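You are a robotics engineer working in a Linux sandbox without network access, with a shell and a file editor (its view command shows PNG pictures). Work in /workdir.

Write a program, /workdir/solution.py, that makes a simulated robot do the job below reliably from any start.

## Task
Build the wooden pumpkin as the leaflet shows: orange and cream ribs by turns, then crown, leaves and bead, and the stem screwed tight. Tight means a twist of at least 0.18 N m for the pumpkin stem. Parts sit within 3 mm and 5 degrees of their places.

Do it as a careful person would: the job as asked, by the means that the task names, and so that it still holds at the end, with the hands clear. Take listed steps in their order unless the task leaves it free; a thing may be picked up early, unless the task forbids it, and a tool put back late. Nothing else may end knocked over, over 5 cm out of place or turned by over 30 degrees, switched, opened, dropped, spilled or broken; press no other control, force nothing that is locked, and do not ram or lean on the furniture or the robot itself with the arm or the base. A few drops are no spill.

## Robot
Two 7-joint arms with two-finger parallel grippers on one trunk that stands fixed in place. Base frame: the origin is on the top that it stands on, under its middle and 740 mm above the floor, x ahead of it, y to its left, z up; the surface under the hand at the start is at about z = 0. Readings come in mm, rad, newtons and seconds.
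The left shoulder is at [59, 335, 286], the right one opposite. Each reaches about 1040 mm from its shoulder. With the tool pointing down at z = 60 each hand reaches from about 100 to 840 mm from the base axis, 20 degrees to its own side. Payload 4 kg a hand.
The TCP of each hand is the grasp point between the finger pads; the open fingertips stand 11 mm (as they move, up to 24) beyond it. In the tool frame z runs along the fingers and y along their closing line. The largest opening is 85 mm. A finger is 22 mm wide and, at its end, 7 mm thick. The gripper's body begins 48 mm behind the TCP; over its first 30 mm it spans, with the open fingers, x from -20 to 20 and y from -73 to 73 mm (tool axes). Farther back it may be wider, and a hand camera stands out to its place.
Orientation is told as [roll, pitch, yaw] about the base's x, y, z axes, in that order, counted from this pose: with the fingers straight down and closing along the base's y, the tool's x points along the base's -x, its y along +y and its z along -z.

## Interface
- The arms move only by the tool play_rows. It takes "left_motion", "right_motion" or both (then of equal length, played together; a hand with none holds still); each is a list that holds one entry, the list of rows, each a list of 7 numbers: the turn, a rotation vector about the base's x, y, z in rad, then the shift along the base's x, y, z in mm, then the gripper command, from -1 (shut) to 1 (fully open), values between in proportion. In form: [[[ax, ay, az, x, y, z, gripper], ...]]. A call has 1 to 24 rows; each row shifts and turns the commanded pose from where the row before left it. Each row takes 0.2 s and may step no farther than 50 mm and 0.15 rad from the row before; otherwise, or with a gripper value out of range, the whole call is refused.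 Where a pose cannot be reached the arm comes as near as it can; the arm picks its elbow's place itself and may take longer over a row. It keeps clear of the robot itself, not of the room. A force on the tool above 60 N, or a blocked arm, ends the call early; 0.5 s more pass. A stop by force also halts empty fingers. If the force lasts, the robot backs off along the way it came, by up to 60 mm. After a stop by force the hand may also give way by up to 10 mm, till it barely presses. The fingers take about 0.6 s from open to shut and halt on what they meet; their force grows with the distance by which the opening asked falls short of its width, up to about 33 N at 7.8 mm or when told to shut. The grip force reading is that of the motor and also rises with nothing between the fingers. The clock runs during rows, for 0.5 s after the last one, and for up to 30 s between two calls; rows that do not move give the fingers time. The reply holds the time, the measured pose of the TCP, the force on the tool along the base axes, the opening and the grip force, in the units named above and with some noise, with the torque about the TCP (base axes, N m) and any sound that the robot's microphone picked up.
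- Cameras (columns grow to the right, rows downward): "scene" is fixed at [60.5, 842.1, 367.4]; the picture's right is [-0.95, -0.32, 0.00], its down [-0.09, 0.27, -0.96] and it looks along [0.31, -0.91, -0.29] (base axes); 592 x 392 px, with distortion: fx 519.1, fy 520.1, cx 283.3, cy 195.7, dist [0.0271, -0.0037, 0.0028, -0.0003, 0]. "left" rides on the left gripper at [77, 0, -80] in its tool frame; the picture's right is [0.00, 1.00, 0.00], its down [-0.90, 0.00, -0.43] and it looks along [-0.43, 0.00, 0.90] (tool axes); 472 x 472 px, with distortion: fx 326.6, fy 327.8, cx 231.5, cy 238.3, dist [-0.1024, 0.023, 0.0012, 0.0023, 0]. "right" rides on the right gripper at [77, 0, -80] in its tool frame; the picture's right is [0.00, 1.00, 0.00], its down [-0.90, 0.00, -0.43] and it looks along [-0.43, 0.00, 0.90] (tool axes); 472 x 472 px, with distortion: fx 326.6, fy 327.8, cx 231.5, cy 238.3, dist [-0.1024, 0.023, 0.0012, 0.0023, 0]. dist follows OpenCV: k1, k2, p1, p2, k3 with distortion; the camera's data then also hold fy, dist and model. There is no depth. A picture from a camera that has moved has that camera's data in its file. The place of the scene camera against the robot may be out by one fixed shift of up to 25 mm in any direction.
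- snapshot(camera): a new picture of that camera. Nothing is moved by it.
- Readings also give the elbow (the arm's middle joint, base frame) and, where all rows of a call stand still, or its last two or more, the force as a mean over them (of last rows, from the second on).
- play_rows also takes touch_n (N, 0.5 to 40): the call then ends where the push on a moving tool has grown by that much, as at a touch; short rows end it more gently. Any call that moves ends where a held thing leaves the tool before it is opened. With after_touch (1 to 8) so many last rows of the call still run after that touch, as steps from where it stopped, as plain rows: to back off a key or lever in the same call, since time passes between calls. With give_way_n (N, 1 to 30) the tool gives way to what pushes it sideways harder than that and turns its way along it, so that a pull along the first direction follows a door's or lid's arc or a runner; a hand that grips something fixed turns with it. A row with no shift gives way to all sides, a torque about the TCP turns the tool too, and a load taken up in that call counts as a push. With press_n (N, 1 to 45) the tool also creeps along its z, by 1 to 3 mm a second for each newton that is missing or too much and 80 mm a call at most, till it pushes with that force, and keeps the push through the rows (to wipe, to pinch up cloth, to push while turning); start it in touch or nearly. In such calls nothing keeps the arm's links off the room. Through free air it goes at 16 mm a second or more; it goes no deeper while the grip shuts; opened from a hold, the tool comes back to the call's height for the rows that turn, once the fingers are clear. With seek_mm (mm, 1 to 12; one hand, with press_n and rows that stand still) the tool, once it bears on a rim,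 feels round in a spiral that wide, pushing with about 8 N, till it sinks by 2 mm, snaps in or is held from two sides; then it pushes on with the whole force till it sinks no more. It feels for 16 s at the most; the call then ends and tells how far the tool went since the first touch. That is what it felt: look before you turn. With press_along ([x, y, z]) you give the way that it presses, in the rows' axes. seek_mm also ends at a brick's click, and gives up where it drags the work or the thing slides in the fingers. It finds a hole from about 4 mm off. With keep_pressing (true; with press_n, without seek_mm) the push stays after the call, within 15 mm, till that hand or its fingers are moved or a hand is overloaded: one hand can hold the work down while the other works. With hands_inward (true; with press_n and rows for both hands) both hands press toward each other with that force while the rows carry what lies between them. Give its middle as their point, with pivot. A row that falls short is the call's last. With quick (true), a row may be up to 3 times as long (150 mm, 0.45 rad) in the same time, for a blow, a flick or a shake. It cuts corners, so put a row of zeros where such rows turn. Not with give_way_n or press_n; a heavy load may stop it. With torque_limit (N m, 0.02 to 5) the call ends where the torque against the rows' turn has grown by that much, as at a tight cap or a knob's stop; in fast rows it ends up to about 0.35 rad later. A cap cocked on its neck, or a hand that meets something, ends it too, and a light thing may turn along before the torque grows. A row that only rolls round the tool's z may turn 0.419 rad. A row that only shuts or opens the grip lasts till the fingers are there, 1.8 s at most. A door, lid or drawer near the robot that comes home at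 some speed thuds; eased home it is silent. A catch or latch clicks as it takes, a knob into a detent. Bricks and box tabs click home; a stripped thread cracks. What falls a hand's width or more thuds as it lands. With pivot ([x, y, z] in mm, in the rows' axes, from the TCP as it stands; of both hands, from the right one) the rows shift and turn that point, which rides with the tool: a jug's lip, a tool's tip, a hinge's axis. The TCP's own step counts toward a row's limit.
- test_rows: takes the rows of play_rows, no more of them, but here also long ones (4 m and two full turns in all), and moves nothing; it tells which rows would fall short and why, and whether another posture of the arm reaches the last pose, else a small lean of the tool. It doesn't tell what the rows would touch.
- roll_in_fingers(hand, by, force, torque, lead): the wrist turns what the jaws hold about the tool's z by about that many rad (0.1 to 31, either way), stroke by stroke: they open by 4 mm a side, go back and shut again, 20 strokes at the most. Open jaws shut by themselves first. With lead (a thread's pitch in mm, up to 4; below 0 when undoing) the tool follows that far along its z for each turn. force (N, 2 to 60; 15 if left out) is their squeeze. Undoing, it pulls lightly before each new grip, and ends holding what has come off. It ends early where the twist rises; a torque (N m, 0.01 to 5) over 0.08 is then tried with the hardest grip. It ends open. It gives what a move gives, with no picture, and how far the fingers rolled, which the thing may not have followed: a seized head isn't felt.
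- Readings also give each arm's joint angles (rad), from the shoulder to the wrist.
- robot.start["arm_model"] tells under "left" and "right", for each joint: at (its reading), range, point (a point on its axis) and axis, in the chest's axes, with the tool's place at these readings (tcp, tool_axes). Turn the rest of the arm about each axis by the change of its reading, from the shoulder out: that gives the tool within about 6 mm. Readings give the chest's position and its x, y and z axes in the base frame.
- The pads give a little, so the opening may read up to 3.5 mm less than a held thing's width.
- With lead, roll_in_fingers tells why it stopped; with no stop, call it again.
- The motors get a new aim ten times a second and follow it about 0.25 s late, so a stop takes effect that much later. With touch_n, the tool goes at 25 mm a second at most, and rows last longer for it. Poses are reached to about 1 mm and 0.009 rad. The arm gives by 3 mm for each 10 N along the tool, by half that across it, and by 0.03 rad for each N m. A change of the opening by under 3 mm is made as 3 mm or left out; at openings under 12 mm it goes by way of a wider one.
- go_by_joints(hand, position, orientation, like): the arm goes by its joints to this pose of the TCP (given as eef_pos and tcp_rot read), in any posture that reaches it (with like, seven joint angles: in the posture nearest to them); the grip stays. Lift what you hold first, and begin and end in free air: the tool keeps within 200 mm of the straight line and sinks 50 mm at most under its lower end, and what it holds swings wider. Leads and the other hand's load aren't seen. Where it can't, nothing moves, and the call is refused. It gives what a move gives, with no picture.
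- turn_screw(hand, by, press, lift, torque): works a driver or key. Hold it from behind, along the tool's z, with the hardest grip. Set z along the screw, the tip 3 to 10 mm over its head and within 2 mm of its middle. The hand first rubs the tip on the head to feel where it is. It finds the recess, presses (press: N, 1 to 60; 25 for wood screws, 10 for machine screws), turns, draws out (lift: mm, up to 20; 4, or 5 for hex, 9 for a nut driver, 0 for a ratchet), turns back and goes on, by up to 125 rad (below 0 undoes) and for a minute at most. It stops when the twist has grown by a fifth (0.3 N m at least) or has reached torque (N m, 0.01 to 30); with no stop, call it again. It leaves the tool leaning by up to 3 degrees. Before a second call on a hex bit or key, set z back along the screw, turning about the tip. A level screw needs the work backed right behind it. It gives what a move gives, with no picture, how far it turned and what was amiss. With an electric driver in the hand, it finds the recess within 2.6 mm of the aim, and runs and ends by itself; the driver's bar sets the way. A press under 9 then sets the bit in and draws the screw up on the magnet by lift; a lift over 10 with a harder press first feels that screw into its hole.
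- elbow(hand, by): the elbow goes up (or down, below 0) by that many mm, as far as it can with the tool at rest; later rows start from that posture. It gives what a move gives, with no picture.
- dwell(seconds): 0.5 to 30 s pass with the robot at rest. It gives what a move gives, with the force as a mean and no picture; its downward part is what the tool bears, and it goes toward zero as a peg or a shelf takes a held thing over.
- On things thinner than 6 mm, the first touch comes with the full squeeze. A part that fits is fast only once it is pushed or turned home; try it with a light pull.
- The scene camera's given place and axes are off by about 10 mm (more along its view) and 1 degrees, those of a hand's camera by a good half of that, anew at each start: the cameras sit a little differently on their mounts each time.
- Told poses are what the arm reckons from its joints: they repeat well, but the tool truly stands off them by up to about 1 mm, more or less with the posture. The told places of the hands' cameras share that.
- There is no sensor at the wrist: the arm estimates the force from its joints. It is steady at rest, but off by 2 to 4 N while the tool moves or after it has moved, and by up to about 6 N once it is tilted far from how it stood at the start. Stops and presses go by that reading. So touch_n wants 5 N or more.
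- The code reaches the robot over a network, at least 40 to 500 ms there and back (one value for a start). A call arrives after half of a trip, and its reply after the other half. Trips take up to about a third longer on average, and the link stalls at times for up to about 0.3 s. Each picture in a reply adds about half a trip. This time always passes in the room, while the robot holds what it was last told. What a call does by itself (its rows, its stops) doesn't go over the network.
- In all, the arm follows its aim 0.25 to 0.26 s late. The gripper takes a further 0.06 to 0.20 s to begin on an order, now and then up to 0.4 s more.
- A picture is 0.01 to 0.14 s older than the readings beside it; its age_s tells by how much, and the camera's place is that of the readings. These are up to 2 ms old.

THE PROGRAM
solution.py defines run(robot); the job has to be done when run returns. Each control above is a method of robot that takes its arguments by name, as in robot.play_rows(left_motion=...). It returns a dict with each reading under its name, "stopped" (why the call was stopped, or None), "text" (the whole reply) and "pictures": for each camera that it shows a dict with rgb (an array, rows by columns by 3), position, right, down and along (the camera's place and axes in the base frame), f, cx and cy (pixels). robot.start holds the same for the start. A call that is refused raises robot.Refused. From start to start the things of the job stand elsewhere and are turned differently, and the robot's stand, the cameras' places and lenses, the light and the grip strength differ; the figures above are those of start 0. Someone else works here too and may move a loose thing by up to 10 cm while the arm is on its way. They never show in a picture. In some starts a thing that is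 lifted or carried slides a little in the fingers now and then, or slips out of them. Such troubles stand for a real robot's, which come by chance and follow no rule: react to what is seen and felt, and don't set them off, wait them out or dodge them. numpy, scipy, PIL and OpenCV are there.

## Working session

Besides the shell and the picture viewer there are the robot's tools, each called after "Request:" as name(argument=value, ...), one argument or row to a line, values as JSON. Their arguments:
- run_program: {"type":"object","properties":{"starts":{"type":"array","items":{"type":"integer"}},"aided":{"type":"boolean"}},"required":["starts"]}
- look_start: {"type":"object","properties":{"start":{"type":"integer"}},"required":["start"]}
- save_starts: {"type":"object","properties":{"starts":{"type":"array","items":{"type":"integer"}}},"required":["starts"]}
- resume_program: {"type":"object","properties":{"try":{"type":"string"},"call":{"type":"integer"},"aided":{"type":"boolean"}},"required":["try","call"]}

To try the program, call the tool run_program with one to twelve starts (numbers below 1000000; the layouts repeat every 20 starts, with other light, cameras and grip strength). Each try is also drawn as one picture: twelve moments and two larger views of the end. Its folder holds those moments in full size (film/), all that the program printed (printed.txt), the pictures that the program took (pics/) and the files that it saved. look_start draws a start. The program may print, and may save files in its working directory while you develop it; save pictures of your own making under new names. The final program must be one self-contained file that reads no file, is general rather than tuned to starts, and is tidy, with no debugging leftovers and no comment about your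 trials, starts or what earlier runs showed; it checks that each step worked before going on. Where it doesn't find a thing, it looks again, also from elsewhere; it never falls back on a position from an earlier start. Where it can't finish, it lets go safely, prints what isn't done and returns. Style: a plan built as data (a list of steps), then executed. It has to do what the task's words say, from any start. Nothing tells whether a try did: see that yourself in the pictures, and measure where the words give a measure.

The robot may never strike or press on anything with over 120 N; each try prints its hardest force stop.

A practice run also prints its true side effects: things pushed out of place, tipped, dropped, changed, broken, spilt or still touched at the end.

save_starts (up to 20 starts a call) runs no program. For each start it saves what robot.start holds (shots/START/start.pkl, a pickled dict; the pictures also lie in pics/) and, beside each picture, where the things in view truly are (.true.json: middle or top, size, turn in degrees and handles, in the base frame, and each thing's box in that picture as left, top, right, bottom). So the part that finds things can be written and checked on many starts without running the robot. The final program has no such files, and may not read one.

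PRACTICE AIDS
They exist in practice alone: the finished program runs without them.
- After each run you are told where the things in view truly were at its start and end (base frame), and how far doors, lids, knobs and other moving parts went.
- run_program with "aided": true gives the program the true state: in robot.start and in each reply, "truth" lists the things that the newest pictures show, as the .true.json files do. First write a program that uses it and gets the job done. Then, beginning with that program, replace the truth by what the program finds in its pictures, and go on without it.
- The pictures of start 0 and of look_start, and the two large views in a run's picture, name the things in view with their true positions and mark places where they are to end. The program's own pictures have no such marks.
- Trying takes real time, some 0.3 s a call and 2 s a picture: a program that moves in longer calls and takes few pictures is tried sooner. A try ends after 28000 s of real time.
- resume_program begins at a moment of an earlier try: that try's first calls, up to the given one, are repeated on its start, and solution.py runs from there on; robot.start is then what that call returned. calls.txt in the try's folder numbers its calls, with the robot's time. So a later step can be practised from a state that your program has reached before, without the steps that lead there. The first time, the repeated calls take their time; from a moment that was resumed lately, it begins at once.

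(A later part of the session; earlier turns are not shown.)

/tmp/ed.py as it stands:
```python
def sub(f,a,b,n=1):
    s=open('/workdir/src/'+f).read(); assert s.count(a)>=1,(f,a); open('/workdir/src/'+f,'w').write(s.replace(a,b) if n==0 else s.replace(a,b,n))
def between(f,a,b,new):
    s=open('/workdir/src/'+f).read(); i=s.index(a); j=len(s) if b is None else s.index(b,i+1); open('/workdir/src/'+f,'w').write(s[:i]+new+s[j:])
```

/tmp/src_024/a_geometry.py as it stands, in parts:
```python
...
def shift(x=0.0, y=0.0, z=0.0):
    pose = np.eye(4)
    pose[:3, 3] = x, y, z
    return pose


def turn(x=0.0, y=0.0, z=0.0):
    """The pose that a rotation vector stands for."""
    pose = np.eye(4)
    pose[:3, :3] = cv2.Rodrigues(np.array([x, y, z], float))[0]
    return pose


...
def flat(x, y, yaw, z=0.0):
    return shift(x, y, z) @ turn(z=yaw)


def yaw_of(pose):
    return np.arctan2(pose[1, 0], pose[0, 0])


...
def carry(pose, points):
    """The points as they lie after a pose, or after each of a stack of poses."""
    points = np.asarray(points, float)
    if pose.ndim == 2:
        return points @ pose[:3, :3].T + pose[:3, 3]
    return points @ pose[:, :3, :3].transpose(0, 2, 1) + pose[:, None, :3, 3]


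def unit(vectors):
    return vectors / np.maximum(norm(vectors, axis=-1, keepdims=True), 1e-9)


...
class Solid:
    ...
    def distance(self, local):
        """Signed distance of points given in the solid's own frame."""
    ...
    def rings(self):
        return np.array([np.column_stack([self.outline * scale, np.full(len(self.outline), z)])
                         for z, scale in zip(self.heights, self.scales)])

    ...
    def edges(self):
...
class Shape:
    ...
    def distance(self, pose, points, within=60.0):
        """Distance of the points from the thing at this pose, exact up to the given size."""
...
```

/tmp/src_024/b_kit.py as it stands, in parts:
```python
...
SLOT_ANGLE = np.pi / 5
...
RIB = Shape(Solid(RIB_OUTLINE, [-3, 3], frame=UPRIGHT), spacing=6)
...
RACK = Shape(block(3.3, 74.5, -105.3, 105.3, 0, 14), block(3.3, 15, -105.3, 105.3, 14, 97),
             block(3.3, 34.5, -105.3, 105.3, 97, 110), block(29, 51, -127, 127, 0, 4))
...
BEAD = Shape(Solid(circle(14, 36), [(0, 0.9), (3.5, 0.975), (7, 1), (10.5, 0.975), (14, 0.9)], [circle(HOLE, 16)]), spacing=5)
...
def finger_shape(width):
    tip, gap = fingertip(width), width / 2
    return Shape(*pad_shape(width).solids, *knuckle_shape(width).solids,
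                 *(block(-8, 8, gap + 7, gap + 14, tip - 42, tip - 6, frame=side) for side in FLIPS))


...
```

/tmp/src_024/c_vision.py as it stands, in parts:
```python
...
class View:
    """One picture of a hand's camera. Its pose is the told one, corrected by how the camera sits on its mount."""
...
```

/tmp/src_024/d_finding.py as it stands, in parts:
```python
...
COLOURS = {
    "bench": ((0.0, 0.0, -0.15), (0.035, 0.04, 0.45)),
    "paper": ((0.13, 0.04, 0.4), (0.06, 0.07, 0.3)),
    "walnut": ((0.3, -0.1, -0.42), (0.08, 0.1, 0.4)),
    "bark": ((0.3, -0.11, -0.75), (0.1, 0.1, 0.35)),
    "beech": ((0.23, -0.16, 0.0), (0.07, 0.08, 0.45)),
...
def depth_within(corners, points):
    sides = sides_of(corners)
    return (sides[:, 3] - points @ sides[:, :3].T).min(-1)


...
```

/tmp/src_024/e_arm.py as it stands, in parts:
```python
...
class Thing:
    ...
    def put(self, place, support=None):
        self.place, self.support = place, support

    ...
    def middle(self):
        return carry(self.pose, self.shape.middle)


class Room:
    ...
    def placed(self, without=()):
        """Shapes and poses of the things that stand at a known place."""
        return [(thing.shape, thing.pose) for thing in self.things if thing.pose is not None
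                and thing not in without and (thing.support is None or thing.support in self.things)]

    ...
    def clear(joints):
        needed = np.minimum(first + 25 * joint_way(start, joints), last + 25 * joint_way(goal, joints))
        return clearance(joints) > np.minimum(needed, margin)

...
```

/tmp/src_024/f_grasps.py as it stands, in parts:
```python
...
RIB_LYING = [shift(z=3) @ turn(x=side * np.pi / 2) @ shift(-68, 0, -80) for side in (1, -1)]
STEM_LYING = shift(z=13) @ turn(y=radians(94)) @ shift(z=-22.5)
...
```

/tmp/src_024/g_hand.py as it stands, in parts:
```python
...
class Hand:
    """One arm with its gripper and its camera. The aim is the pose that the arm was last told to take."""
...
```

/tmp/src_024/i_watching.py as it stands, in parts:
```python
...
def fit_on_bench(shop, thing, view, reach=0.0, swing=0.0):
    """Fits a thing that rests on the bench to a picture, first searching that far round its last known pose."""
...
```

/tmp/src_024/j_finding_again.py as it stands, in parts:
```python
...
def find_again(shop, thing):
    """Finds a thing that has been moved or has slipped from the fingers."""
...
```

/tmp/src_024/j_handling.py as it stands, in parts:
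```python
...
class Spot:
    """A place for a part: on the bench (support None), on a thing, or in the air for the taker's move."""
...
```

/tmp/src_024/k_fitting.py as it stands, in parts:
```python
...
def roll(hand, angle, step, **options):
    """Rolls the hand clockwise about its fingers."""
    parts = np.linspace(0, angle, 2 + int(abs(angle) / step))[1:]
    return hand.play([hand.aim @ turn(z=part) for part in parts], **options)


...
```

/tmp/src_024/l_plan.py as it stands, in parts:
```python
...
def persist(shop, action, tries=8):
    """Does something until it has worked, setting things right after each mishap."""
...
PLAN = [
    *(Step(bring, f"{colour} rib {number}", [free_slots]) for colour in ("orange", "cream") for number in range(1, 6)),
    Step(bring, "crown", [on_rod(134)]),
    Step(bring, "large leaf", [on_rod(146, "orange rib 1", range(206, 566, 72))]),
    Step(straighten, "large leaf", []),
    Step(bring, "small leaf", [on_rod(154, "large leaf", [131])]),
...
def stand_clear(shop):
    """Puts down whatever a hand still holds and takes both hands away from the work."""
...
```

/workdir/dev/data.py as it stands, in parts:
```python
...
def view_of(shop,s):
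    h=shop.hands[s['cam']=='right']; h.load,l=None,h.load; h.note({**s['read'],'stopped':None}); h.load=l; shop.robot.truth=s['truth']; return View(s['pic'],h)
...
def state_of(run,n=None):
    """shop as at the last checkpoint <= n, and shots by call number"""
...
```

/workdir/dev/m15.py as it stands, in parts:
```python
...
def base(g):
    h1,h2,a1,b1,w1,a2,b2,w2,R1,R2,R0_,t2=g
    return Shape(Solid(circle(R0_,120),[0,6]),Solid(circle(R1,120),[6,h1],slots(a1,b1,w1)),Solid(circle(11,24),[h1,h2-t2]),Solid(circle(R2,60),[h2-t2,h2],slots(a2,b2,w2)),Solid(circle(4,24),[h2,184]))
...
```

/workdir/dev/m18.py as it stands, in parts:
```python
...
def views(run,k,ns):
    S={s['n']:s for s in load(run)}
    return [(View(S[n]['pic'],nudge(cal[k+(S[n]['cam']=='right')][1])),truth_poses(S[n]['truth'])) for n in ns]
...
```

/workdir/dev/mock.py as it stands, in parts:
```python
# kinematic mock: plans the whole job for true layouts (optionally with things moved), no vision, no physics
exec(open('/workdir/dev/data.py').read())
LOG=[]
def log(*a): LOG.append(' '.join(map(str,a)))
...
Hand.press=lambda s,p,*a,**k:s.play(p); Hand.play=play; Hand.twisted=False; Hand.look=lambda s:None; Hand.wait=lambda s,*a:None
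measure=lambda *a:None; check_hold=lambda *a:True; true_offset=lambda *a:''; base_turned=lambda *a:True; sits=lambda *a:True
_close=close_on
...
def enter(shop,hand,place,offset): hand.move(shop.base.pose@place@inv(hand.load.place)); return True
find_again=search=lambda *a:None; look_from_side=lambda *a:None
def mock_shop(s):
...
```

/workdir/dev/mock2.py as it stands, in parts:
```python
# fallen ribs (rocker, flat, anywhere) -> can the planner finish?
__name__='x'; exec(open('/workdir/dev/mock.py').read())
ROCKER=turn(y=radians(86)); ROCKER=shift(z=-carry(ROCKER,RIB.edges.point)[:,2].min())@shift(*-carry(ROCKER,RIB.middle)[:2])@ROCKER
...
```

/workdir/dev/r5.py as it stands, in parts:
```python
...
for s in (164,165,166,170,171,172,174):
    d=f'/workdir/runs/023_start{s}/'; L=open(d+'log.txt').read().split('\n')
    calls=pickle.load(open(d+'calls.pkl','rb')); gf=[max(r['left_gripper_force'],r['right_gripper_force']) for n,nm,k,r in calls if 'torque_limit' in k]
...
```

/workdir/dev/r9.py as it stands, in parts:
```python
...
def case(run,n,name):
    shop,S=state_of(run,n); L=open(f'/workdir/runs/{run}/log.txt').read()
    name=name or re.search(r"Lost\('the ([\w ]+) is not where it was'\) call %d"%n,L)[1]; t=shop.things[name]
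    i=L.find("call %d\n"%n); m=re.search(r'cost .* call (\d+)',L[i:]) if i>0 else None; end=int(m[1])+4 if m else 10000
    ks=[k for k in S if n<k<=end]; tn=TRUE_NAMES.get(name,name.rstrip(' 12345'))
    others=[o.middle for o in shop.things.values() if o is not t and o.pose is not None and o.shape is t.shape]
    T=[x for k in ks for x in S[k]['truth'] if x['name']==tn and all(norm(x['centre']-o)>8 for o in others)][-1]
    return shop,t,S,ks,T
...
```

Request:
run_program(
  starts=[184,188,189,192,195,199],
  aided=true,
)

```text
start 184: the program crashed; ended at 258 s after 125 calls; force stops 0; side effects: none; picture: runs/024_start184/film.png
truly, at the start (base frame, mm): pumpkin base middle [183.0, 16.0, 92.0], turned -127.0 degrees; orange rib middle [166.0, 233.0, 69.0], turned -90.0 degrees; orange rib middle [208.0, 233.0, 69.0], turned -90.0 degrees; orange rib middle [250.0, 233.0, 69.0], turned -90.0 degrees; orange rib middle [292.0, 233.0, 69.0], turned -90.0 degrees; orange rib middle [334.0, 233.0, 69.0], turned -90.0 degrees; cream rib middle [166.0, -233.0, 69.0], turned 90.0 degrees; cream rib middle [208.0, -233.0, 69.0], turned 90.0 degrees; cream rib middle [250.0, -233.0, 69.0], turned 90.0 degrees; cream rib middle [292.0, -233.0, 69.0], turned 90.0 degrees; cream rib middle [334.0, -233.0, 69.0], turned 90.0 degrees; crown disc middle [68.0, 477.0, 6.0], turned 143.0 degrees; large leaf middle [409.0, 397.0, 4.0], turned 100.0 degrees; small leaf middle [191.0, -358.0, 4.0], turned 79.0 degrees; wooden bead middle [247.0, -389.0, 7.0], turned -179.0 degrees; pumpkin stem middle [342.0, -374.0, 12.0], turned 14.0 degrees
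truly, at the end (base frame, mm): pumpkin base middle [183.0, 16.0, 92.0], turned -127.0 degrees; orange rib middle [100.0, 161.0, 3.0], turned 21.0 degrees; orange rib middle [208.0, 233.0, 69.0], turned -90.0 degrees; orange rib middle [250.0, 233.0, 69.0], turned -90.0 degrees; cream rib middle [166.0, -233.0, 69.0], turned 90.0 degrees; cream rib middle [208.0, -233.0, 69.0], turned 90.0 degrees; cream rib middle [250.0, -233.0, 69.0], turned 90.0 degrees; cream rib middle [292.0, -233.0, 69.0], turned 90.0 degrees; cream rib middle [334.0, -233.0, 69.0], turned 90.0 degrees; crown disc middle [68.0, 477.0, 6.0], turned 143.0 degrees; large leaf middle [409.0, 397.0, 4.0], turned 100.0 degrees; small leaf middle [191.0, -358.0, 4.0], turned 79.0 degrees; wooden bead middle [247.0, -389.0, 7.0], turned -179.0 degrees; pumpkin stem middle [342.0, -374.0, 12.0], turned 14.0 degrees
Traceback (most recent call last):
  File "solution.py", line 2215, in run
    persist(shop, partial(carry_out, shop, PLAN[:done + 1]))
    ~~~~~~~^^^^^^^^^^^^^^^^^^^^^^^^^^^^^^^^^^^^^^^^^^^^^^^^^
  File "solution.py", line 2123, in persist
    find_again(shop, lost[-1])
    ~~~~~~~~~~^^^^^^^^^^^^^^^^
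  File "solution.py", line 1609, in find_again
    search_part(shop, thing)
    ~~~~~~~~~~~^^^^^^^^^^^^^
  File "solution.py", line 1570, in search_part
    close += [(point, views[-1])] * spotted
             ~~~~~~~~~~~~~~~~~~~~~^~~~~~~~~
TypeError: can't multiply sequence by non-int of type 'numpy.bool'

start 188: the program crashed; ended at 390 s after 154 calls; force stops 0; side effects: none; picture: runs/024_start188/film.png
truly, at the start (base frame, mm): pumpkin base middle [251.0, 271.0, 92.0], turned -45.0 degrees; orange rib middle [216.0, 532.0, 69.0], turned -90.0 degrees; orange rib middle [258.0, 532.0, 69.0], turned -90.0 degrees; orange rib middle [300.0, 532.0, 69.0], turned -90.0 degrees; orange rib middle [342.0, 532.0, 69.0], turned -90.0 degrees; orange rib middle [384.0, 532.0, 69.0], turned -90.0 degrees; cream rib middle [216.0, 67.0, 69.0], turned 90.0 degrees; cream rib middle [258.0, 67.0, 69.0], turned 90.0 degrees; cream rib middle [300.0, 67.0, 69.0], turned 90.0 degrees; cream rib middle [342.0, 67.0, 69.0], turned 90.0 degrees; cream rib middle [384.0, 67.0, 69.0], turned 90.0 degrees; crown disc middle [71.0, 555.0, 6.0], turned 81.0 degrees; large leaf middle [360.0, 689.0, 4.0], turned 160.0 degrees; small leaf middle [271.0, -147.0, 4.0], turned -136.0 degrees; wooden bead middle [309.0, -73.0, 7.0], turned 87.0 degrees; pumpkin stem middle [475.0, -162.0, 12.0], turned -108.0 degrees
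truly, at the end (base frame, mm): pumpkin base middle [293.0, 230.0, 92.0], turned -45.0 degrees; orange rib middle [255.0, 402.0, 42.0], turned 158.0 degrees; orange rib middle [258.0, 532.0, 69.0], turned -90.0 degrees; orange rib middle [300.0, 532.0, 69.0], turned -90.0 degrees; orange rib middle [342.0, 532.0, 69.0], turned -90.0 degrees; orange rib middle [384.0, 532.0, 69.0], turned -90.0 degrees; cream rib middle [216.0, 67.0, 69.0], turned 90.0 degrees; cream rib middle [258.0, 67.0, 69.0], turned 90.0 degrees; cream rib middle [300.0, 67.0, 69.0], turned 90.0 degrees; cream rib middle [342.0, 67.0, 69.0], turned 90.0 degrees; cream rib middle [384.0, 67.0, 69.0], turned 90.0 degrees; crown disc middle [71.0, 555.0, 6.0], turned 81.0 degrees; small leaf middle [271.0, -147.0, 4.0], turned -136.0 degrees; wooden bead middle [309.0, -73.0, 7.0], turned 87.0 degrees; pumpkin stem middle [475.0, -162.0, 12.0], turned -108.0 degrees; leaflet middle [608.0, 288.0, 133.0], turned -85.0 degrees
Traceback (most recent call last):
  File "solution.py", line 2215, in run
    persist(shop, partial(carry_out, shop, PLAN[:done + 1]))
    ~~~~~~~^^^^^^^^^^^^^^^^^^^^^^^^^^^^^^^^^^^^^^^^^^^^^^^^^
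  File "solution.py", line 2123, in persist
    find_again(shop, lost[-1])
    ~~~~~~~~~~^^^^^^^^^^^^^^^^
  File "solution.py", line 1609, in find_again
    search_part(shop, thing)
    ~~~~~~~~~~~^^^^^^^^^^^^^
  File "solution.py", line 1570, in search_part
    close += [(point, views[-1])] * spotted
             ~~~~~~~~~~~~~~~~~~~~~^~~~~~~~~
TypeError: can't multiply sequence by non-int of type 'numpy.bool'

start 189: the program crashed; ended at 311 s after 129 calls; force stops 0; side effects: none; picture: runs/024_start189/film.png
truly, at the start (base frame, mm): pumpkin base middle [217.0, 350.0, 92.0], turned -42.0 degrees; orange rib middle [216.0, 532.0, 69.0], turned -90.0 degrees; orange rib middle [258.0, 532.0, 69.0], turned -90.0 degrees; orange rib middle [300.0, 532.0, 69.0], turned -90.0 degrees; orange rib middle [342.0, 532.0, 69.0], turned -90.0 degrees; orange rib middle [384.0, 532.0, 69.0], turned -90.0 degrees; cream rib middle [216.0, 67.0, 69.0], turned 90.0 degrees; cream rib middle [258.0, 67.0, 69.0], turned 90.0 degrees; cream rib middle [300.0, 67.0, 69.0], turned 90.0 degrees; cream rib middle [342.0, 67.0, 69.0], turned 90.0 degrees; cream rib middle [384.0, 67.0, 69.0], turned 90.0 degrees; crown disc middle [90.0, 570.0, 6.0], turned 99.0 degrees; large leaf middle [228.0, 668.0, 4.0], turned 93.0 degrees; wooden bead middle [432.0, 115.0, 7.0], turned 33.0 degrees; pumpkin stem middle [191.0, -114.0, 12.0], turned -176.0 degrees; leaflet middle [577.0, 261.0, 133.0], turned -94.0 degrees
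truly, at the end (base frame, mm): pumpkin base middle [217.0, 350.0, 92.0], turned -42.0 degrees; orange rib middle [249.0, 459.0, 9.0], turned -128.0 degrees; orange rib middle [258.0, 532.0, 69.0], turned -90.0 degrees; orange rib middle [300.0, 532.0, 69.0], turned -90.0 degrees; orange rib middle [342.0, 532.0, 69.0], turned -90.0 degrees; orange rib middle [384.0, 532.0, 69.0], turned -90.0 degrees; cream rib middle [216.0, 67.0, 69.0], turned 90.0 degrees; cream rib middle [258.0, 67.0, 69.0], turned 90.0 degrees; cream rib middle [300.0, 67.0, 69.0], turned 90.0 degrees; cream rib middle [342.0, 67.0, 69.0], turned 90.0 degrees; cream rib middle [384.0, 67.0, 69.0], turned 90.0 degrees; crown disc middle [90.0, 570.0, 6.0], turned 99.0 degrees; large leaf middle [228.0, 668.0, 4.0], turned 93.0 degrees; small leaf middle [92.0, 109.0, 4.0], turned -101.0 degrees; wooden bead middle [432.0, 115.0, 7.0], turned 33.0 degrees; pumpkin stem middle [191.0, -114.0, 12.0], turned -176.0 degrees
Traceback (most recent call last):
  File "solution.py", line 2215, in run
    persist(shop, partial(carry_out, shop, PLAN[:done + 1]))
    ~~~~~~~^^^^^^^^^^^^^^^^^^^^^^^^^^^^^^^^^^^^^^^^^^^^^^^^^
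  File "solution.py", line 2123, in persist
    find_again(shop, lost[-1])
    ~~~~~~~~~~^^^^^^^^^^^^^^^^
  File "solution.py", line 1609, in find_again
    search_part(shop, thing)
    ~~~~~~~~~~~^^^^^^^^^^^^^
  File "solution.py", line 1570, in search_part
    close += [(point, views[-1])] * spotted
             ~~~~~~~~~~~~~~~~~~~~~^~~~~~~~~
TypeError: can't multiply sequence by non-int of type 'numpy.bool'

start 192: the program crashed; ended at 364 s after 132 calls; force stops 0; side effects: none; picture: runs/024_start192/film.png
truly, at the start (base frame, mm): pumpkin base middle [315.0, -209.0, 92.0], turned -56.0 degrees; orange rib middle [216.0, 82.0, 69.0], turned -90.0 degrees; orange rib middle [258.0, 82.0, 69.0], turned -90.0 degrees; orange rib middle [300.0, 82.0, 69.0], turned -90.0 degrees; orange rib middle [342.0, 82.0, 69.0], turned -90.0 degrees; orange rib middle [384.0, 82.0, 69.0], turned -90.0 degrees; cream rib middle [216.0, -383.0, 69.0], turned 90.0 degrees; cream rib middle [258.0, -383.0, 69.0], turned 90.0 degrees; cream rib middle [300.0, -383.0, 69.0], turned 90.0 degrees; cream rib middle [342.0, -383.0, 69.0], turned 90.0 degrees; cream rib middle [384.0, -383.0, 69.0], turned 90.0 degrees; crown disc middle [410.0, 218.0, 6.0], turned 104.0 degrees; small leaf middle [231.0, -676.0, 4.0], turned -66.0 degrees; wooden bead middle [423.0, -464.0, 7.0], turned 127.0 degrees; pumpkin stem middle [397.0, -707.0, 12.0], turned -124.0 degrees; leaflet middle [564.0, -93.0, 133.0], turned -85.0 degrees
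truly, at the end (base frame, mm): pumpkin base middle [315.0, -209.0, 92.0], turned -56.0 degrees; orange rib middle [235.0, -61.0, 42.0], turned -153.0 degrees; orange rib middle [258.0, 82.0, 69.0], turned -90.0 degrees; orange rib middle [300.0, 82.0, 69.0], turned -90.0 degrees; orange rib middle [342.0, 82.0, 69.0], turned -90.0 degrees; orange rib middle [384.0, 82.0, 69.0], turned -90.0 degrees; cream rib middle [216.0, -383.0, 69.0], turned 90.0 degrees; cream rib middle [342.0, -383.0, 69.0], turned 90.0 degrees; cream rib middle [384.0, -383.0, 69.0], turned 90.0 degrees; crown disc middle [410.0, 218.0, 6.0], turned 104.0 degrees; large leaf middle [255.0, 385.0, 4.0], turned 122.0 degrees; small leaf middle [231.0, -676.0, 4.0], turned -66.0 degrees; pumpkin stem middle [397.0, -707.0, 12.0], turned -124.0 degrees; leaflet middle [564.0, -93.0, 133.0], turned -85.0 degrees
Traceback (most recent call last):
  File "solution.py", line 2215, in run
    persist(shop, partial(carry_out, shop, PLAN[:done + 1]))
    ~~~~~~~^^^^^^^^^^^^^^^^^^^^^^^^^^^^^^^^^^^^^^^^^^^^^^^^^
  File "solution.py", line 2123, in persist
    find_again(shop, lost[-1])
    ~~~~~~~~~~^^^^^^^^^^^^^^^^
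  File "solution.py", line 1609, in find_again
    search_part(shop, thing)
    ~~~~~~~~~~~^^^^^^^^^^^^^
  File "solution.py", line 1570, in search_part
    close += [(point, views[-1])] * spotted
             ~~~~~~~~~~~~~~~~~~~~~^~~~~~~~~
TypeError: can't multiply sequence by non-int of type 'numpy.bool'

start 195: the program crashed; ended at 283 s after 128 calls; force stops 0; side effects: none; picture: runs/024_start195/film.png
truly, at the start (base frame, mm): pumpkin base middle [427.0, -320.0, 92.0], turned 30.0 degrees; orange rib middle [165.0, -142.0, 69.0], turned -45.0 degrees; orange rib middle [195.0, -113.0, 69.0], turned -45.0 degrees; orange rib middle [224.0, -83.0, 69.0], turned -45.0 degrees; orange rib middle [254.0, -53.0, 69.0], turned -45.0 degrees; orange rib middle [284.0, -24.0, 69.0], turned -45.0 degrees; cream rib middle [494.0, -471.0, 69.0], turned 135.0 degrees; cream rib middle [524.0, -442.0, 69.0], turned 135.0 degrees; cream rib middle [553.0, -412.0, 69.0], turned 135.0 degrees; cream rib middle [583.0, -382.0, 69.0], turned 135.0 degrees; cream rib middle [613.0, -352.0, 69.0], turned 135.0 degrees; crown disc middle [41.0, -110.0, 6.0], turned 63.0 degrees; small leaf middle [557.0, -623.0, 4.0], turned -121.0 degrees; wooden bead middle [612.0, -561.0, 7.0], turned 67.0 degrees; pumpkin stem middle [767.0, -584.0, 12.0], turned -118.0 degrees; leaflet middle [555.0, 49.0, 133.0], turned -35.0 degrees
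truly, at the end (base frame, mm): pumpkin base middle [427.0, -320.0, 92.0], turned 30.0 degrees; orange rib middle [143.0, -333.0, 3.0], turned 5.0 degrees; orange rib middle [195.0, -113.0, 69.0], turned -45.0 degrees; orange rib middle [224.0, -83.0, 69.0], turned -45.0 degrees; orange rib middle [254.0, -53.0, 69.0], turned -45.0 degrees; orange rib middle [284.0, -24.0, 69.0], turned -45.0 degrees; cream rib middle [494.0, -471.0, 69.0], turned 135.0 degrees; cream rib middle [524.0, -442.0, 69.0], turned 135.0 degrees; cream rib middle [553.0, -412.0, 69.0], turned 135.0 degrees; cream rib middle [583.0, -382.0, 69.0], turned 135.0 degrees; cream rib middle [613.0, -352.0, 69.0], turned 135.0 degrees; crown disc middle [41.0, -110.0, 6.0], turned 63.0 degrees; large leaf middle [166.0, 84.0, 4.0], turned -103.0 degrees; small leaf middle [557.0, -623.0, 4.0], turned -121.0 degrees; wooden bead middle [612.0, -561.0, 7.0], turned 67.0 degrees; pumpkin stem middle [767.0, -584.0, 12.0], turned -118.0 degrees
Traceback (most recent call last):
  File "solution.py", line 2215, in run
    persist(shop, partial(carry_out, shop, PLAN[:done + 1]))
    ~~~~~~~^^^^^^^^^^^^^^^^^^^^^^^^^^^^^^^^^^^^^^^^^^^^^^^^^
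  File "solution.py", line 2123, in persist
    find_again(shop, lost[-1])
    ~~~~~~~~~~^^^^^^^^^^^^^^^^
  File "solution.py", line 1609, in find_again
    search_part(shop, thing)
    ~~~~~~~~~~~^^^^^^^^^^^^^
  File "solution.py", line 1570, in search_part
    close += [(point, views[-1])] * spotted
             ~~~~~~~~~~~~~~~~~~~~~^~~~~~~~~
TypeError: can't multiply sequence by non-int of type 'numpy.bool'

start 199: the program crashed; ended at 275 s after 125 calls; force stops 0; side effects: none; picture: runs/024_start199/film.png
truly, at the start (base frame, mm): pumpkin base middle [473.0, -16.0, 92.0], turned 165.0 degrees; orange rib middle [167.0, -134.0, 69.0], turned 0.0 degrees; orange rib middle [167.0, -92.0, 69.0], turned 0.0 degrees; orange rib middle [167.0, -50.0, 69.0], turned 0.0 degrees; orange rib middle [167.0, -8.0, 69.0], turned 0.0 degrees; orange rib middle [167.0, 34.0, 69.0], turned 0.0 degrees; cream rib middle [633.0, -134.0, 69.0], turned 180.0 degrees; cream rib middle [633.0, -92.0, 69.0], turned 180.0 degrees; cream rib middle [633.0, -50.0, 69.0], turned 180.0 degrees; cream rib middle [633.0, -8.0, 69.0], turned 180.0 degrees; cream rib middle [633.0, 34.0, 69.0], turned 180.0 degrees; crown disc middle [-84.0, -207.0, 6.0], turned 64.0 degrees; small leaf middle [873.0, -139.0, 4.0], turned -162.0 degrees; wooden bead middle [789.0, -82.0, 7.0], turned 126.0 degrees; pumpkin stem middle [783.0, 41.0, 12.0], turned -65.0 degrees; leaflet middle [451.0, 258.0, 133.0], turned -4.0 degrees
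truly, at the end (base frame, mm): pumpkin base middle [473.0, -16.0, 92.0], turned 165.0 degrees; orange rib middle [352.0, -306.0, 3.0], turned -147.0 degrees; orange rib middle [167.0, -92.0, 69.0], turned 0.0 degrees; orange rib middle [167.0, -50.0, 69.0], turned 0.0 degrees; orange rib middle [167.0, -8.0, 69.0], turned 0.0 degrees; orange rib middle [167.0, 34.0, 69.0], turned 0.0 degrees; cream rib middle [633.0, -134.0, 69.0], turned 180.0 degrees; cream rib middle [633.0, -92.0, 69.0], turned 180.0 degrees; cream rib middle [633.0, -50.0, 69.0], turned 180.0 degrees; cream rib middle [633.0, -8.0, 69.0], turned 180.0 degrees; cream rib middle [633.0, 34.0, 69.0], turned 180.0 degrees; crown disc middle [-84.0, -207.0, 6.0], turned 64.0 degrees; large leaf middle [37.0, -114.0, 4.0], turned 91.0 degrees; small leaf middle [873.0, -139.0, 4.0], turned -162.0 degrees; wooden bead middle [789.0, -82.0, 7.0], turned 126.0 degrees; pumpkin stem middle [783.0, 41.0, 12.0], turned -65.0 degrees
Traceback (most recent call last):
  File "solution.py", line 2215, in run
    persist(shop, partial(carry_out, shop, PLAN[:done + 1]))
    ~~~~~~~^^^^^^^^^^^^^^^^^^^^^^^^^^^^^^^^^^^^^^^^^^^^^^^^^
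  File "solution.py", line 2123, in persist
    find_again(shop, lost[-1])
    ~~~~~~~~~~^^^^^^^^^^^^^^^^
  File "solution.py", line 1609, in find_again
    search_part(shop, thing)
    ~~~~~~~~~~~^^^^^^^^^^^^^
  File "solution.py", line 1570, in search_part
    close += [(point, views[-1])] * spotted
             ~~~~~~~~~~~~~~~~~~~~~^~~~~~~~~
TypeError: can't multiply sequence by non-int of type 'numpy.bool'
```

```bash
cd /workdir; cat > /tmp/e9.py <<'EOF'
exec(open('/workdir/dev/ed.py').read())
sub('j_finding_again.py','''            close += [(point, views[-1])] * spotted
''','''            close += [(point, views[-1])] if spotted else []
''')
EOF
python /tmp/e9.py
cat > dev/render.py <<'EOF'
# mock with a flat-shaded renderer: TRUE[name] = true pose overrides
__name__='x'; _s=open('/workdir/dev/mock.py').read()
_s=_s.replace("measure=lambda *a:None; check_hold=lambda *a:True;","").replace("find_again=search=lambda *a:None; look_from_side=lambda *a:None","").replace(" sits=lambda *a:True","").replace("base_turned=lambda *a:True;","")
exec(_s)
TRUE={}; BENCH=np.array([110,120,105.]); TINT=np.array([np.log(114/124),np.log(109/124),np.log(124)])
def rgb_of(c):
    a,b,g=np.array(COLOURS[c][0])+TINT; return np.exp([a+g,g,b+g])-4
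def render(shop,hand):
    cam=hand.pose@hand.camera; f,c=327.,235.5; u,v=np.meshgrid(np.arange(472),np.arange(472))
    rays=np.stack([(u-c)/f,(v-c)/f,0*u+1],-1); W=rays@cam[:3,:3].T; depth=np.where(W[...,2]<0,-cam[2,3]/np.minimum(W[...,2],-1e-6),1e5)
    on=depth_within(shop.room.bench,cam[:3,3]+W*depth[...,None])>0; im=np.where(on[...,None],BENCH,(150,140,130.))
    items=[(t.shape,TRUE.get(t.name,t.pose),rgb_of('beech' if t.shape is RACK else t.colours[0])) for t in shop.things.values() if t.pose is not None]
    items+=[(s,p,np.array([60,60,62.])) for s,p in shop.room.fixed]+[(finger_shape(round(h.width)),h.pose,np.array([30,30,30.])) for h in shop.hands]
    for shape,pose,col in items:
        for s in shape.solids:
            T=inv(cam)@pose@s.frame; R=carry(T,s.rings())
            if R[...,2].min()<5: continue
            px=R[...,:2]/R[...,2:]*f+c
            if (px.reshape(-1,2).min(0)>472).any() or (px.reshape(-1,2).max(0)<0).any(): continue
            F=[(R[0][::-1],1),(R[-1],1)]+[(q,1) for q in np.stack([R[:-1],np.roll(R[:-1],-1,1),np.roll(R[1:],-1,1),R[1:]],2).reshape(-1,4,3)]
            F+=[(carry(T,np.c_[h,np.full(len(h),s.heights[-1]+.2)]),.3) for h in s.holes]
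            for q,k in F:
                n=unit(np.cross(q,np.roll(q,-1,0)).sum(0)); d=n@q[0]
                if d>0: continue
                p=q[:,:2]/q[:,2:]*f+c; x0,y0=np.clip(np.floor(p.min(0)).astype(int),0,472); x1,y1=np.clip(np.ceil(p.max(0)).astype(int)+1,0,472)
                if x1<=x0 or y1<=y0: continue
                m=np.zeros((y1-y0,x1-x0),np.uint8); cv2.fillPoly(m,[np.int32(np.round((p-(x0,y0))*16))],1,shift=4)
                z=np.clip(d/np.minimum(rays[y0:y1,x0:x1]@n,-1e-6),q[:,2].min(),q[:,2].max()); m=(m>0)&(z<depth[y0:y1,x0:x1])
                depth[y0:y1,x0:x1][m]=z[m]; im[y0:y1,x0:x1][m]=col*k*(0.8+0.3*(cam[:3,:3]@n)@(.3,.2,.93))
    im=np.clip(cv2.GaussianBlur(im,(0,0),.6)+np.random.normal(size=im.shape)*1.5,0,255).astype(np.uint8)
    return dict(rgb=im,right=cam[:3,0],down=cam[:3,1],along=cam[:3,2],position=cam[:3,3],f=f,cx=c,cy=c)
SHOP=[None]; VIEWS=[]
def look(self): VIEWS.append(View(render(SHOP[0],self),self)); return VIEWS[-1]
Hand.look=look
def seeing_shop(s,n=0):
    shop=SHOP[0]=mock_shop(s); TRUE.clear(); VIEWS.clear(); LOG.clear()
    for h in shop.hands: h.tint=TINT; h.calibrated=True
    for k,st in enumerate(PLAN[:min(n,10)]): t=shop.things[st.part]; t.put(turn(z=((2*k+(k>4))%10)*SLOT_ANGLE),shop.base); t.seat=Spot(t.place,shop.base)
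    return shop
EOF
cat > dev/r10.py <<'EOF'
exec(open('/workdir/dev/render.py').read())
def grounded(shape,P): return shift(z=-carry(P,shape.edges.point)[:,2].min())@shift(*-carry(P,shape.middle)[:2])@P
for s in map(int,sys.argv[1:]):
  rng=np.random.default_rng(s)
  for name,P in (('rib',turn(y=radians(86))),('rib',RIB_LYING[0]),('bead',turn(x=np.pi/2)),('stem',STEM_LYING),('small leaf',turn(x=np.pi))):
    n=int(rng.integers(0,10)) if name=='rib' else 10; shop=seeing_shop(s,n); t=shop.things[PLAN[n].part if name=='rib' else name]; a,b=t.middle,shop.base.middle
    while True:
        p0=a+(b-a)*rng.uniform(); p=p0+rng.normal(size=3)*110; Q=flat(*p[:2],rng.uniform(0,7))@grounded(t.shape,P); pts=carry(Q,t.shape.points)
        if shop.room.distance(pts,shop.room.placed([t])+shop.room.fixed,30).min()>1 and depth_within(shop.room.bench,pts).min()>10: break
    TRUE[t.name]=Q; t.put(shift(*p0)); t.seat=None; t0=time.time()
    try: find_again(shop,t); res=round(t.shape.distance(Q,carry(t.pose,t.shape.points)).max(),1)
    except Failed as e: res=e
    print(s,t.name,'off',round(norm((p-p0)[:2])),'looks',len(VIEWS),'->',res,round(time.time()-t0),'s',[l.split('[(')[1][:70] for l in LOG if 'anyhow' in l][-2:],flush=True)
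EOF
export OMP_NUM_THREADS=1; (timeout 570 python dev/r10.py 0 1 2 3 19 > /tmp/o0 2>&1 &  timeout 570 python dev/r10.py 4 8 9 12 15 > /tmp/o1 2>&1; wait);  cat /tmp/o0 /tmp/o1 | cut -c1-200
```

```text
Traceback (most recent call last):
  File "/workdir/dev/r10.py", line 1, in <module>
    exec(open('/workdir/dev/render.py').read())
    ~~~~^^^^^^^^^^^^^^^^^^^^^^^^^^^^^^^^^^^^^^^
  File "<string>", line 4, in <module>
  File "<string>", line 9
    true_offset=lambda *a:''; 
IndentationError: unexpected indent
Traceback (most recent call last):
  File "/workdir/dev/r10.py", line 1, in <module>
    exec(open('/workdir/dev/render.py').read())
    ~~~~^^^^^^^^^^^^^^^^^^^^^^^^^^^^^^^^^^^^^^^
  File "<string>", line 4, in <module>
  File "<string>", line 9
    true_offset=lambda *a:''; 
IndentationError: unexpected indent
```

```bash
cd /workdir; sed -i 's/check_hold=lambda \*a:True;",""/check_hold=lambda *a:True; ",""/' dev/render.py
export OMP_NUM_THREADS=1; (timeout 570 python dev/r10.py 0 1 2 3 19 > /tmp/o0 2>&1 &  timeout 570 python dev/r10.py 4 8 9 12 15 > /tmp/o1 2>&1; wait);  cat /tmp/o0 /tmp/o1 | cut -c1-200
```

```text
0 cream rib 4 off 71 looks 3 -> 0.9 6 s ['0.93, 295), (0.93, 295), (0.93, 294), (0.41, 134), (0.27, 61)] True ']
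0 cream rib 2 off 257 looks 5 -> 0.4 10 s ['0.98, 329), (0.99, 330), (0.99, 330), (0.99, 330), (1.04, 328)] True ']
0 bead off 113 looks 3 -> 0.7 7 s ['0.4, 38), (1.0, 104), (0.44, 52)] True ']
0 stem off 171 looks 3 -> 0.3 5 s ['0.98, 180), (0.97, 178), (0.96, 177), (0.98, 180), (0.72, 122)] True ']
0 small leaf off 151 looks 4 -> 0.3 7 s ['0.82, 160), (0.69, 131), (0.82, 160), (0.68, 128), (0.86, 155)] True ']
1 orange rib 5 off 148 looks 3 -> 0.9 7 s ['0.95, 330), (0.95, 329), (0.94, 328), (0.95, 329), (0.27, 51)] True ']
1 cream rib 1 off 229 looks 3 -> 0.9 5 s ['0.96, 329), (0.96, 329), (0.96, 329), (0.96, 329), (1.02, 330)] True ']
1 bead off 182 looks 3 -> 0.9 4 s ['1.0, 99), (0.31, 34)] True ']
1 stem off 98 looks 3 -> 0.4 4 s ['1.0, 184), (0.63, 104)] True ']
1 small leaf off 137 looks 4 -> 0.5 7 s ['0.76, 158), (0.76, 158), (0.77, 160), (0.62, 130), (0.83, 160)] True ']
2 cream rib 4 off 91 looks 3 -> 0.6 5 s ['0.94, 311), (0.94, 311), (0.94, 311), (0.94, 311)] False ']
2 orange rib 3 off 262 looks 4 -> 0.4 7 s ['0.98, 319), (0.98, 320), (0.98, 318), (0.98, 319), (1.04, 319)] True ']
2 bead off 143 looks 3 -> 0.7 7 s ['1.0, 104), (1.0, 136), (0.53, 51), (1.0, 104), (0.34, 38)] True ']
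2 stem off 157 looks 3 -> 0.5 5 s ['1.0, 184), (1.0, 184), (1.0, 184), (0.74, 126)] True ']
2 small leaf off 135 looks 4 -> 0.5 6 s ['0.81, 165), (0.81, 165), (0.7, 139), (0.2, 32), (0.83, 158)] True ']
3 cream rib 4 off 80 looks 3 -> 0.9 5 s ['0.92, 298), (0.92, 297), (0.92, 297), (0.92, 298), (0.28, 38)] True ']
3 orange rib 1 off 175 looks 3 -> 0.4 7 s ['0.99, 284), (0.99, 284), (0.99, 284), (0.99, 284), (1.04, 283)] True ']
3 bead off 275 looks 4 -> 0.5 6 s ['1.0, 99), (0.3, 32)] True ']
3 stem off 149 looks 4 -> 2.0 8 s ['1.0, 186), (0.99, 184), (1.0, 186), (1.0, 186), (1.01, 176)] True ']
3 small leaf off 187 looks 4 -> 0.3 8 s ['0.71, 155), (0.72, 156), (0.75, 164), (0.73, 161), (0.79, 159)] True ']
19 cream rib 1 off 93 looks 3 -> 1.2 6 s ['0.9, 215), (0.91, 216), (0.91, 216), (0.51, 113)] False ']
19 orange rib 5 off 80 looks 3 -> 0.4 5 s ['0.96, 327), (0.96, 327), (0.96, 327), (0.96, 327), (1.01, 324)] True ']
19 bead off 95 looks 3 -> 0.3 4 s ['0.48, 55), (1.0, 120), (0.87, 104), (0.73, 88), (0.34, 38)] True ']
19 stem off 219 looks 3 -> 0.5 6 s ['0.98, 182), (0.99, 184), (0.98, 181), (0.75, 128)] True ']
19 small leaf off 135 looks 4 -> 0.3 5 s ['0.76, 167), (0.76, 167), (0.76, 168), (0.77, 168), (0.82, 169)] True ']
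4 cream rib 3 off 197 looks 3 -> 0.9 6 s ['0.94, 324), (0.94, 323), (0.2, 64), (0.28, 94)] False ']
4 cream rib 5 off 139 looks 3 -> 0.4 6 s ['0.98, 322), (0.98, 321), (0.98, 321), (0.98, 321), (1.04, 320)] True ']
4 bead off 227 looks 3 -> 0.7 6 s ['1.0, 104), (0.65, 89), (0.52, 62)] True ']
4 stem off 156 looks 3 -> 0.5 7 s ['1.0, 184), (0.99, 182), (0.99, 182), (0.66, 110)] True ']
4 small leaf off 118 looks 3 -> 0.5 5 s ['0.61, 115), (0.72, 132), (0.29, 58), (0.29, 48), (0.82, 140)] True ']
8 cream rib 3 off 155 looks 3 -> 1.3 7 s ['0.95, 323), (0.95, 323), (0.46, 151), (0.56, 191), (0.4, 78)] True ']
8 orange rib 4 off 222 looks 4 -> 0.4 6 s ['0.98, 342), (0.98, 342), (0.98, 343), (0.98, 342), (1.04, 351)] True ']
8 bead off 183 looks 3 -> 0.5 4 s ['1.0, 99), (0.38, 44)] True ']
8 stem off 292 looks 7 -> 1.0 10 s ['0.89, 176), (0.72, 134), (1.0, 186), (0.87, 171), (0.84, 145)] True ']
8 small leaf off 126 looks 4 -> 0.3 5 s ['0.78, 160), (0.78, 160), (0.78, 160), (0.62, 138), (0.85, 161)] True ']
9 orange rib 5 off 278 looks 4 -> 2.4 5 s ['0.92, 304), (0.92, 304), (0.92, 304), (0.54, 177), (0.39, 111)] True ']
9 cream rib 4 off 212 looks 4 -> 0.4 6 s ['0.98, 321), (0.98, 321), (0.98, 321), (0.98, 321), (1.04, 320)] True ']
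9 bead off 57 looks 3 -> 0.3 4 s ['1.0, 120), (0.87, 104), (0.33, 37)] True ']
9 stem off 244 looks 3 -> 0.5 7 s ['0.98, 181), (0.98, 181), (0.98, 181), (0.98, 181), (0.8, 136)] True ']
9 small leaf off 109 looks 4 -> 0.5 6 s ['0.79, 161), (0.79, 161), (0.79, 162), (0.2, 25), (0.84, 159)] True ']
12 cream rib 2 off 146 looks 3 -> 0.9 7 s ['0.94, 262), (0.94, 262), (0.93, 261), (0.44, 125), (0.27, 54)] True ']
12 orange rib 3 off 211 looks 4 -> 0.4 6 s ['0.97, 327), (0.97, 327), (0.97, 327), (0.31, 106), (1.04, 328)] True ']
12 bead off 105 looks 3 -> 3.6 4 s ['0.79, 77), (0.3, 32)] True ']
12 stem off 116 looks 3 -> 1.7 8 s ['0.97, 178), (0.97, 178), (0.97, 178), (0.97, 178), (0.98, 170)] True ']
12 small leaf off 160 looks 4 -> 0.3 7 s ['0.8, 164), (0.73, 144), (0.8, 164), (0.8, 164), (0.86, 164)] True ']
15 cream rib 5 off 188 looks 3 -> 1.3 6 s ['0.94, 313), (0.94, 313), (0.94, 313), (0.41, 133), (0.31, 86)] True ']
15 cream rib 2 off 240 looks 3 -> 0.4 7 s ['0.99, 301), (0.98, 300), (0.99, 301), (0.99, 301), (1.04, 299)] True ']
15 bead off 114 looks 3 -> 1.0 4 s ['0.94, 88), (0.25, 26)] True ']
15 stem off 252 looks 3 -> 0.3 4 s ['1.0, 184), (0.72, 122)] True ']
15 small leaf off 204 looks 4 -> 0.3 6 s ['0.59, 129), (0.76, 149), (0.73, 142), (0.74, 147), (0.77, 144)] True ']
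```

```bash
cd /workdir; cat > dev/r11.py <<'EOF'
exec(open('/workdir/dev/render.py').read())
def grounded(shape,P): return shift(z=-carry(P,shape.edges.point)[:,2].min())@shift(*-carry(P,shape.middle)[:2])@P
shop=seeing_shop(int(sys.argv[1]),9); t=shop.things['cream rib 5']; t.put(flat(450,-250,1)@grounded(RIB,turn(y=radians(86))))
b=shop.things['bead']; b.put(flat(*b.middle[:2],1)@grounded(BEAD,turn(x=np.pi/2)))
_bt=base_turned; cnt=[0]
def base_turned(shop,hand): cnt[0]+=1; _bt(shop,hand); return cnt[0]>5
try:
    for k in range(9,len(PLAN)): persist(shop,partial(carry_out,shop,PLAN[:k+1]),3)
except Failed as e: print('FAILED',e)
stand_clear(shop)
print('\n'.join(l[:130] for l in LOG if not 'measure' in l))
EOF
export OMP_NUM_THREADS=1; timeout 570 python dev/r11.py 0 2>&1 | tail -70
```

```text
cream rib 5 right cost 2.0 to hand call 0 t 0 cpu 1
   gripped True 6 6 0
   hold cream rib 5 0.94 48 [ 0.74 -0.02 -1.2 ] [ 0.92 -0.    2.63] width 6 
   hold cream rib 5 0.88 42 [ 0.   -0.03  0.  ] [ 0.97 -0.    3.36] width 6 
   hold cream rib 5 0.98 131 [ 0.38  1.19 -0.54] [-0.    0.58 -0.  ] width 6 
   side pads 0.6 45 [ 0.43  1.19 -0.05]
   gripped True 6 6 0
cream rib 5 left cost 2.41 to base call 0 t 35.1 cpu 2
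   hold cream rib 5 0.79 63 [ 1.17  0.07 -1.54] [-0.57 -0.   -0.66] width 6 
   hold cream rib 5 0.71 57 [-0.    0.03  0.  ] [-0.53 -0.    0.1 ] width 6 
   sits cream rib 5 0.98 53 [-0.18  0.6  -0.96] [10.8  50.62  3.25] 
crown left cost 0.62 to base call 0 t 46.9 cpu 3
   gripped True 66 66 0
   hold crown 0.97 91 [ 0.37 -0.   -0.55] [-3.25  3.1   7.75] width 66 
   sits crown 0.8 75 [ 0.2  -0.42  0.55] [5.68 2.73 1.31] 
large leaf left cost 2.21 to base call 0 t 69.0 cpu 4
   gripped True 26 26 0
   hold large leaf 0.89 49 [ 0.32  0.01 -0.51] [-1.18 -0.72 -0.9 ] width 26 
   sits large leaf 0.91 93 [-1.8   0.07  2.04] [18.66  6.57  0.03] 
small leaf right cost 2.01 to base call 0 t 89.50000000000001 cpu 6
   gripped True 26 26 0
   hold small leaf 0.92 95 [ 0.48 -0.04 -0.92] [-5.32  7.81  1.24] width 26 
   sits small leaf 0.91 87 [1.74 0.06 1.33] [20.48 83.07 -0.98] 
bead right cost 12.46 to base call 0 t 114.30000000000003 cpu 8
   gripped True 28 28 0
   hold bead 0.95 41 [ 0.69 -0.06 -0.86] [ -1.02   5.65 -12.49] width 28 
   sits bead 1.0 55 [-0.22  0.4   0.57] [-18.77  -9.19  -0.76] 
stem right cost 2.72 to [ 419.44 -411.22   14.57] call 0 t 136.80000000000004 cpu 11
   gripped True 26 26 0
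   hold stem 0.97 89 [ 0.57 -0.08 -0.6 ] [-3.77 11.32  3.01] width 26 
stem left cost 10.81 to [600. 350.   0.] call 0 t 157.80000000000007 cpu 12
   gripped True 26 26 0
   hold stem 0.91 53 [ 0.71 -0.01 -0.83] [-0.35  4.64 -0.85] width 26 
stem left cost 1.02 to base call 0 t 190.3000000000001 cpu 14
   gripped True 23 23 0
   hold stem 1.0 42 [ 0.97 -0.06 -1.17] [ 2.77 -5.05 -2.37] width 23 
   sits stem 0.97 88 [0.98 0.47 1.25] [5.57 2.07 2.54] 
   gripped True 23 23 0
   stroke 23.04 [251.53 -18.22 241.9 ] 23 0 0
   stroke 20.94 [251.53 -18.22 241.9 ] 23 0 0
   stroke 18.85 [251.53 -18.22 241.9 ] 23 0 0
   stroke 16.76 [251.53 -18.22 241.9 ] 23 0 0
   stroke 14.66 [251.53 -18.22 241.9 ] 23 0 0
   stroke 12.57 [251.53 -18.22 241.9 ] 23 0 0
   stroke 10.47 [251.53 -18.22 241.9 ] 23 0 0
   stroke 8.38 [251.53 -18.22 241.9 ] 23 0 0
   stroke 6.28 [251.53 -18.22 241.9 ] 23 0 0
   stroke 4.19 [251.53 -18.22 241.9 ] 23 0 0
   stroke 2.09 [251.53 -18.22 241.9 ] 23 0 0
   stroke 0.0 [251.53 -18.22 241.9 ] 23 0 0
   stroke -0.21 [251.53 -18.22 241.9 ] 23 0 0
      base turned? 0.46 503 -0.0 [-1.11 -1.3  -3.36]
   stroke -0.42 [251.53 -18.22 241.9 ] 23 0 0
      base turned? 0.47 501 0.1 [-1.08 -1.4  -3.59]
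   stroke -0.63 [251.53 -18.22 241.9 ] 23 0 0
      base turned? 0.87 943 -0.0 [0.28 0.15 0.61]
   stroke -0.84 [251.53 -18.22 241.9 ] 23 0 0
      base turned? 0.53 567 0.0 [-1.14 -0.21 -0.98]
   stroke -1.05 [251.53 -18.22 241.9 ] 23 0 0
      base turned? 0.65 716 0.1 [-0.21 -0.34  0.36]
   stroke -1.26 [251.53 -18.22 241.9 ] 23 0 0
      base turned? 0.62 698 0.0 [-0.17 -0.06  0.24]
```

```bash
cd /workdir; cat > /tmp/t5.py <<'EOF'
__name__='x'; exec(open('/workdir/dev/data.py').read())
import re
for s in sys.argv[1:]:
    run=f'023_start{s}'; L=open(f'/workdir/runs/{run}/log.txt').read(); n=int(re.findall(r'checkpoint (\d+) stem',L[:L.index('probe')])[-1])
    shop,S=state_of(run,n); ks=[k for k in sorted(S) if k>n][1:26]; y0=None; out=[]; t0=time.time()
    for k in ks:
        v=view_of(shop,S[k]); T={t['name']:t for t in S[k]['truth']}
        if 'pumpkin base' not in T: continue
        y=T['pumpkin base']['yaw']; y0=y if y0 is None else y0
        f=fit_on_bench(shop,shop.base,v,6,0.22); a=np.degrees(yaw_of(inv(shop.base.pose)@f.pose))
        out.append(f'{(y-y0+180)%360-180:.0f}:{a:.1f}({f.share:.2f})')
        if abs((y-y0+180)%360-180)>13: break
    print(s,round((time.time()-t0)/len(out),1),' '.join(out),flush=True)
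EOF
export OMP_NUM_THREADS=1; (timeout 570 python /tmp/t5.py 165 166 170 164 > /tmp/o0 2>&1 &  timeout 570 python /tmp/t5.py 171 172 174 > /tmp/o1 2>&1; wait);  cat /tmp/o0 /tmp/o1 | cut -c1-500
```

```text
165 0.3 0:-0.2(0.79) 0:-0.1(0.79) 0:-0.2(0.80) 0:-0.2(0.80) 0:-0.3(0.80) 0:-0.3(0.82) 0:-0.3(0.84) -1:-0.3(0.79) -1:-0.8(0.80) -3:-2.4(0.80) -5:-4.7(0.79) -8:-8.2(0.80) -11:-11.3(0.80) -14:-13.5(0.80)
166 0.3 0:-0.2(0.80) 0:-0.2(0.78) 0:-0.3(0.81) 0:-0.4(0.78) 0:-0.4(0.78) 0:-0.4(0.78) 0:-0.4(0.79) 0:-0.4(0.79) 0:-0.4(0.81) 0:-0.3(0.80) 0:-0.3(0.80) 0:-0.3(0.81) 0:-0.3(0.80) 0:-0.3(0.81) 0:-0.3(0.75) 0:-0.3(0.74) 0:-0.4(0.73) 0:-0.3(0.75) 0:-0.3(0.72) 0:-0.3(0.75) 0:-0.3(0.76) 0:-0.2(0.74) 0:-0.2(0.76) 0:-0.2(0.78) 0:-0.1(0.79)
170 0.3 0:-0.7(0.81) 0:-0.8(0.81) 0:-0.7(0.81) 0:-0.7(0.80) 0:-0.7(0.79) 0:-0.7(0.80) 0:-0.7(0.81) 0:-0.7(0.81) 0:-0.7(0.81) 0:-1.0(0.79) -1:-1.6(0.80) -3:-3.6(0.78) -3:-3.6(0.79) -3:-3.7(0.80) -3:-3.8(0.81) -3:-3.8(0.83) -3:-4.0(0.78) -3:-4.1(0.79) -3:-4.0(0.79) -3:-4.0(0.77) -4:-4.2(0.76) -5:-5.7(0.78) -6:-6.7(0.77) -7:-7.4(0.78) -7:-7.6(0.78)
164 0.3 0:-0.3(0.79) 0:-0.3(0.77) 0:-0.3(0.80) 0:-0.3(0.80) 0:-0.3(0.80) 0:-0.5(0.77) 0:-0.9(0.78) -2:-2.3(0.78) -2:-2.6(0.79) -4:-4.5(0.80) -4:-4.7(0.77) -7:-7.1(0.79) -9:-9.5(0.77) -14:-14.3(0.77)
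171 0.3 0:-0.1(0.84) 0:-0.1(0.83) 0:-0.1(0.81) 0:-0.1(0.82) 0:-0.1(0.83) 0:-0.1(0.84) 0:-0.2(0.83) 0:-0.2(0.83) 0:-0.2(0.83) 0:-0.2(0.82) 0:-0.2(0.82) 0:-0.2(0.84) 0:-0.2(0.84) 0:-0.2(0.83) 0:-0.2(0.80) 0:-0.1(0.80) 0:-0.1(0.81) 0:-0.1(0.80) 0:-0.0(0.81) 0:-0.0(0.81) 0:-0.1(0.80) 0:-0.1(0.84) 0:-0.1(0.81) 0:-0.1(0.81) 0:-0.1(0.83)
172 0.3 0:-1.2(0.82) 0:-1.2(0.81) 0:-1.3(0.86) 0:-1.2(0.85) 0:-1.2(0.83) 0:-1.2(0.82) 0:-1.2(0.84) 0:-1.2(0.82) 0:-1.2(0.83) 0:-1.3(0.83) 0:-1.3(0.82) -1:-1.7(0.80) -2:-2.8(0.81) -4:-5.2(0.81) -7:-8.4(0.79) -11:-12.0(0.80) -13:-14.0(0.77) -13:-14.3(0.80) -16:-12.9(0.26)
174 0.3 0:-0.3(0.86) 0:-0.3(0.86) 0:-0.4(0.86) 0:-0.4(0.85) 0:-0.4(0.84) 0:-0.5(0.83) 0:-0.4(0.84) 0:-0.4(0.85) 0:-0.4(0.85) 0:-0.4(0.85) 0:-0.3(0.84) 0:-0.3(0.83) 0:-0.3(0.86) 0:-0.2(0.86) 0:-0.1(0.86) 0:-0.2(0.86) 0:-0.3(0.89) 0:-0.3(0.85) 0:-0.3(0.84) 0:-0.3(0.87) 0:-0.3(0.87) 0:-0.2(0.87) 0:-0.2(0.87) 0:-0.2(0.85) 0:-0.1(0.85)
```

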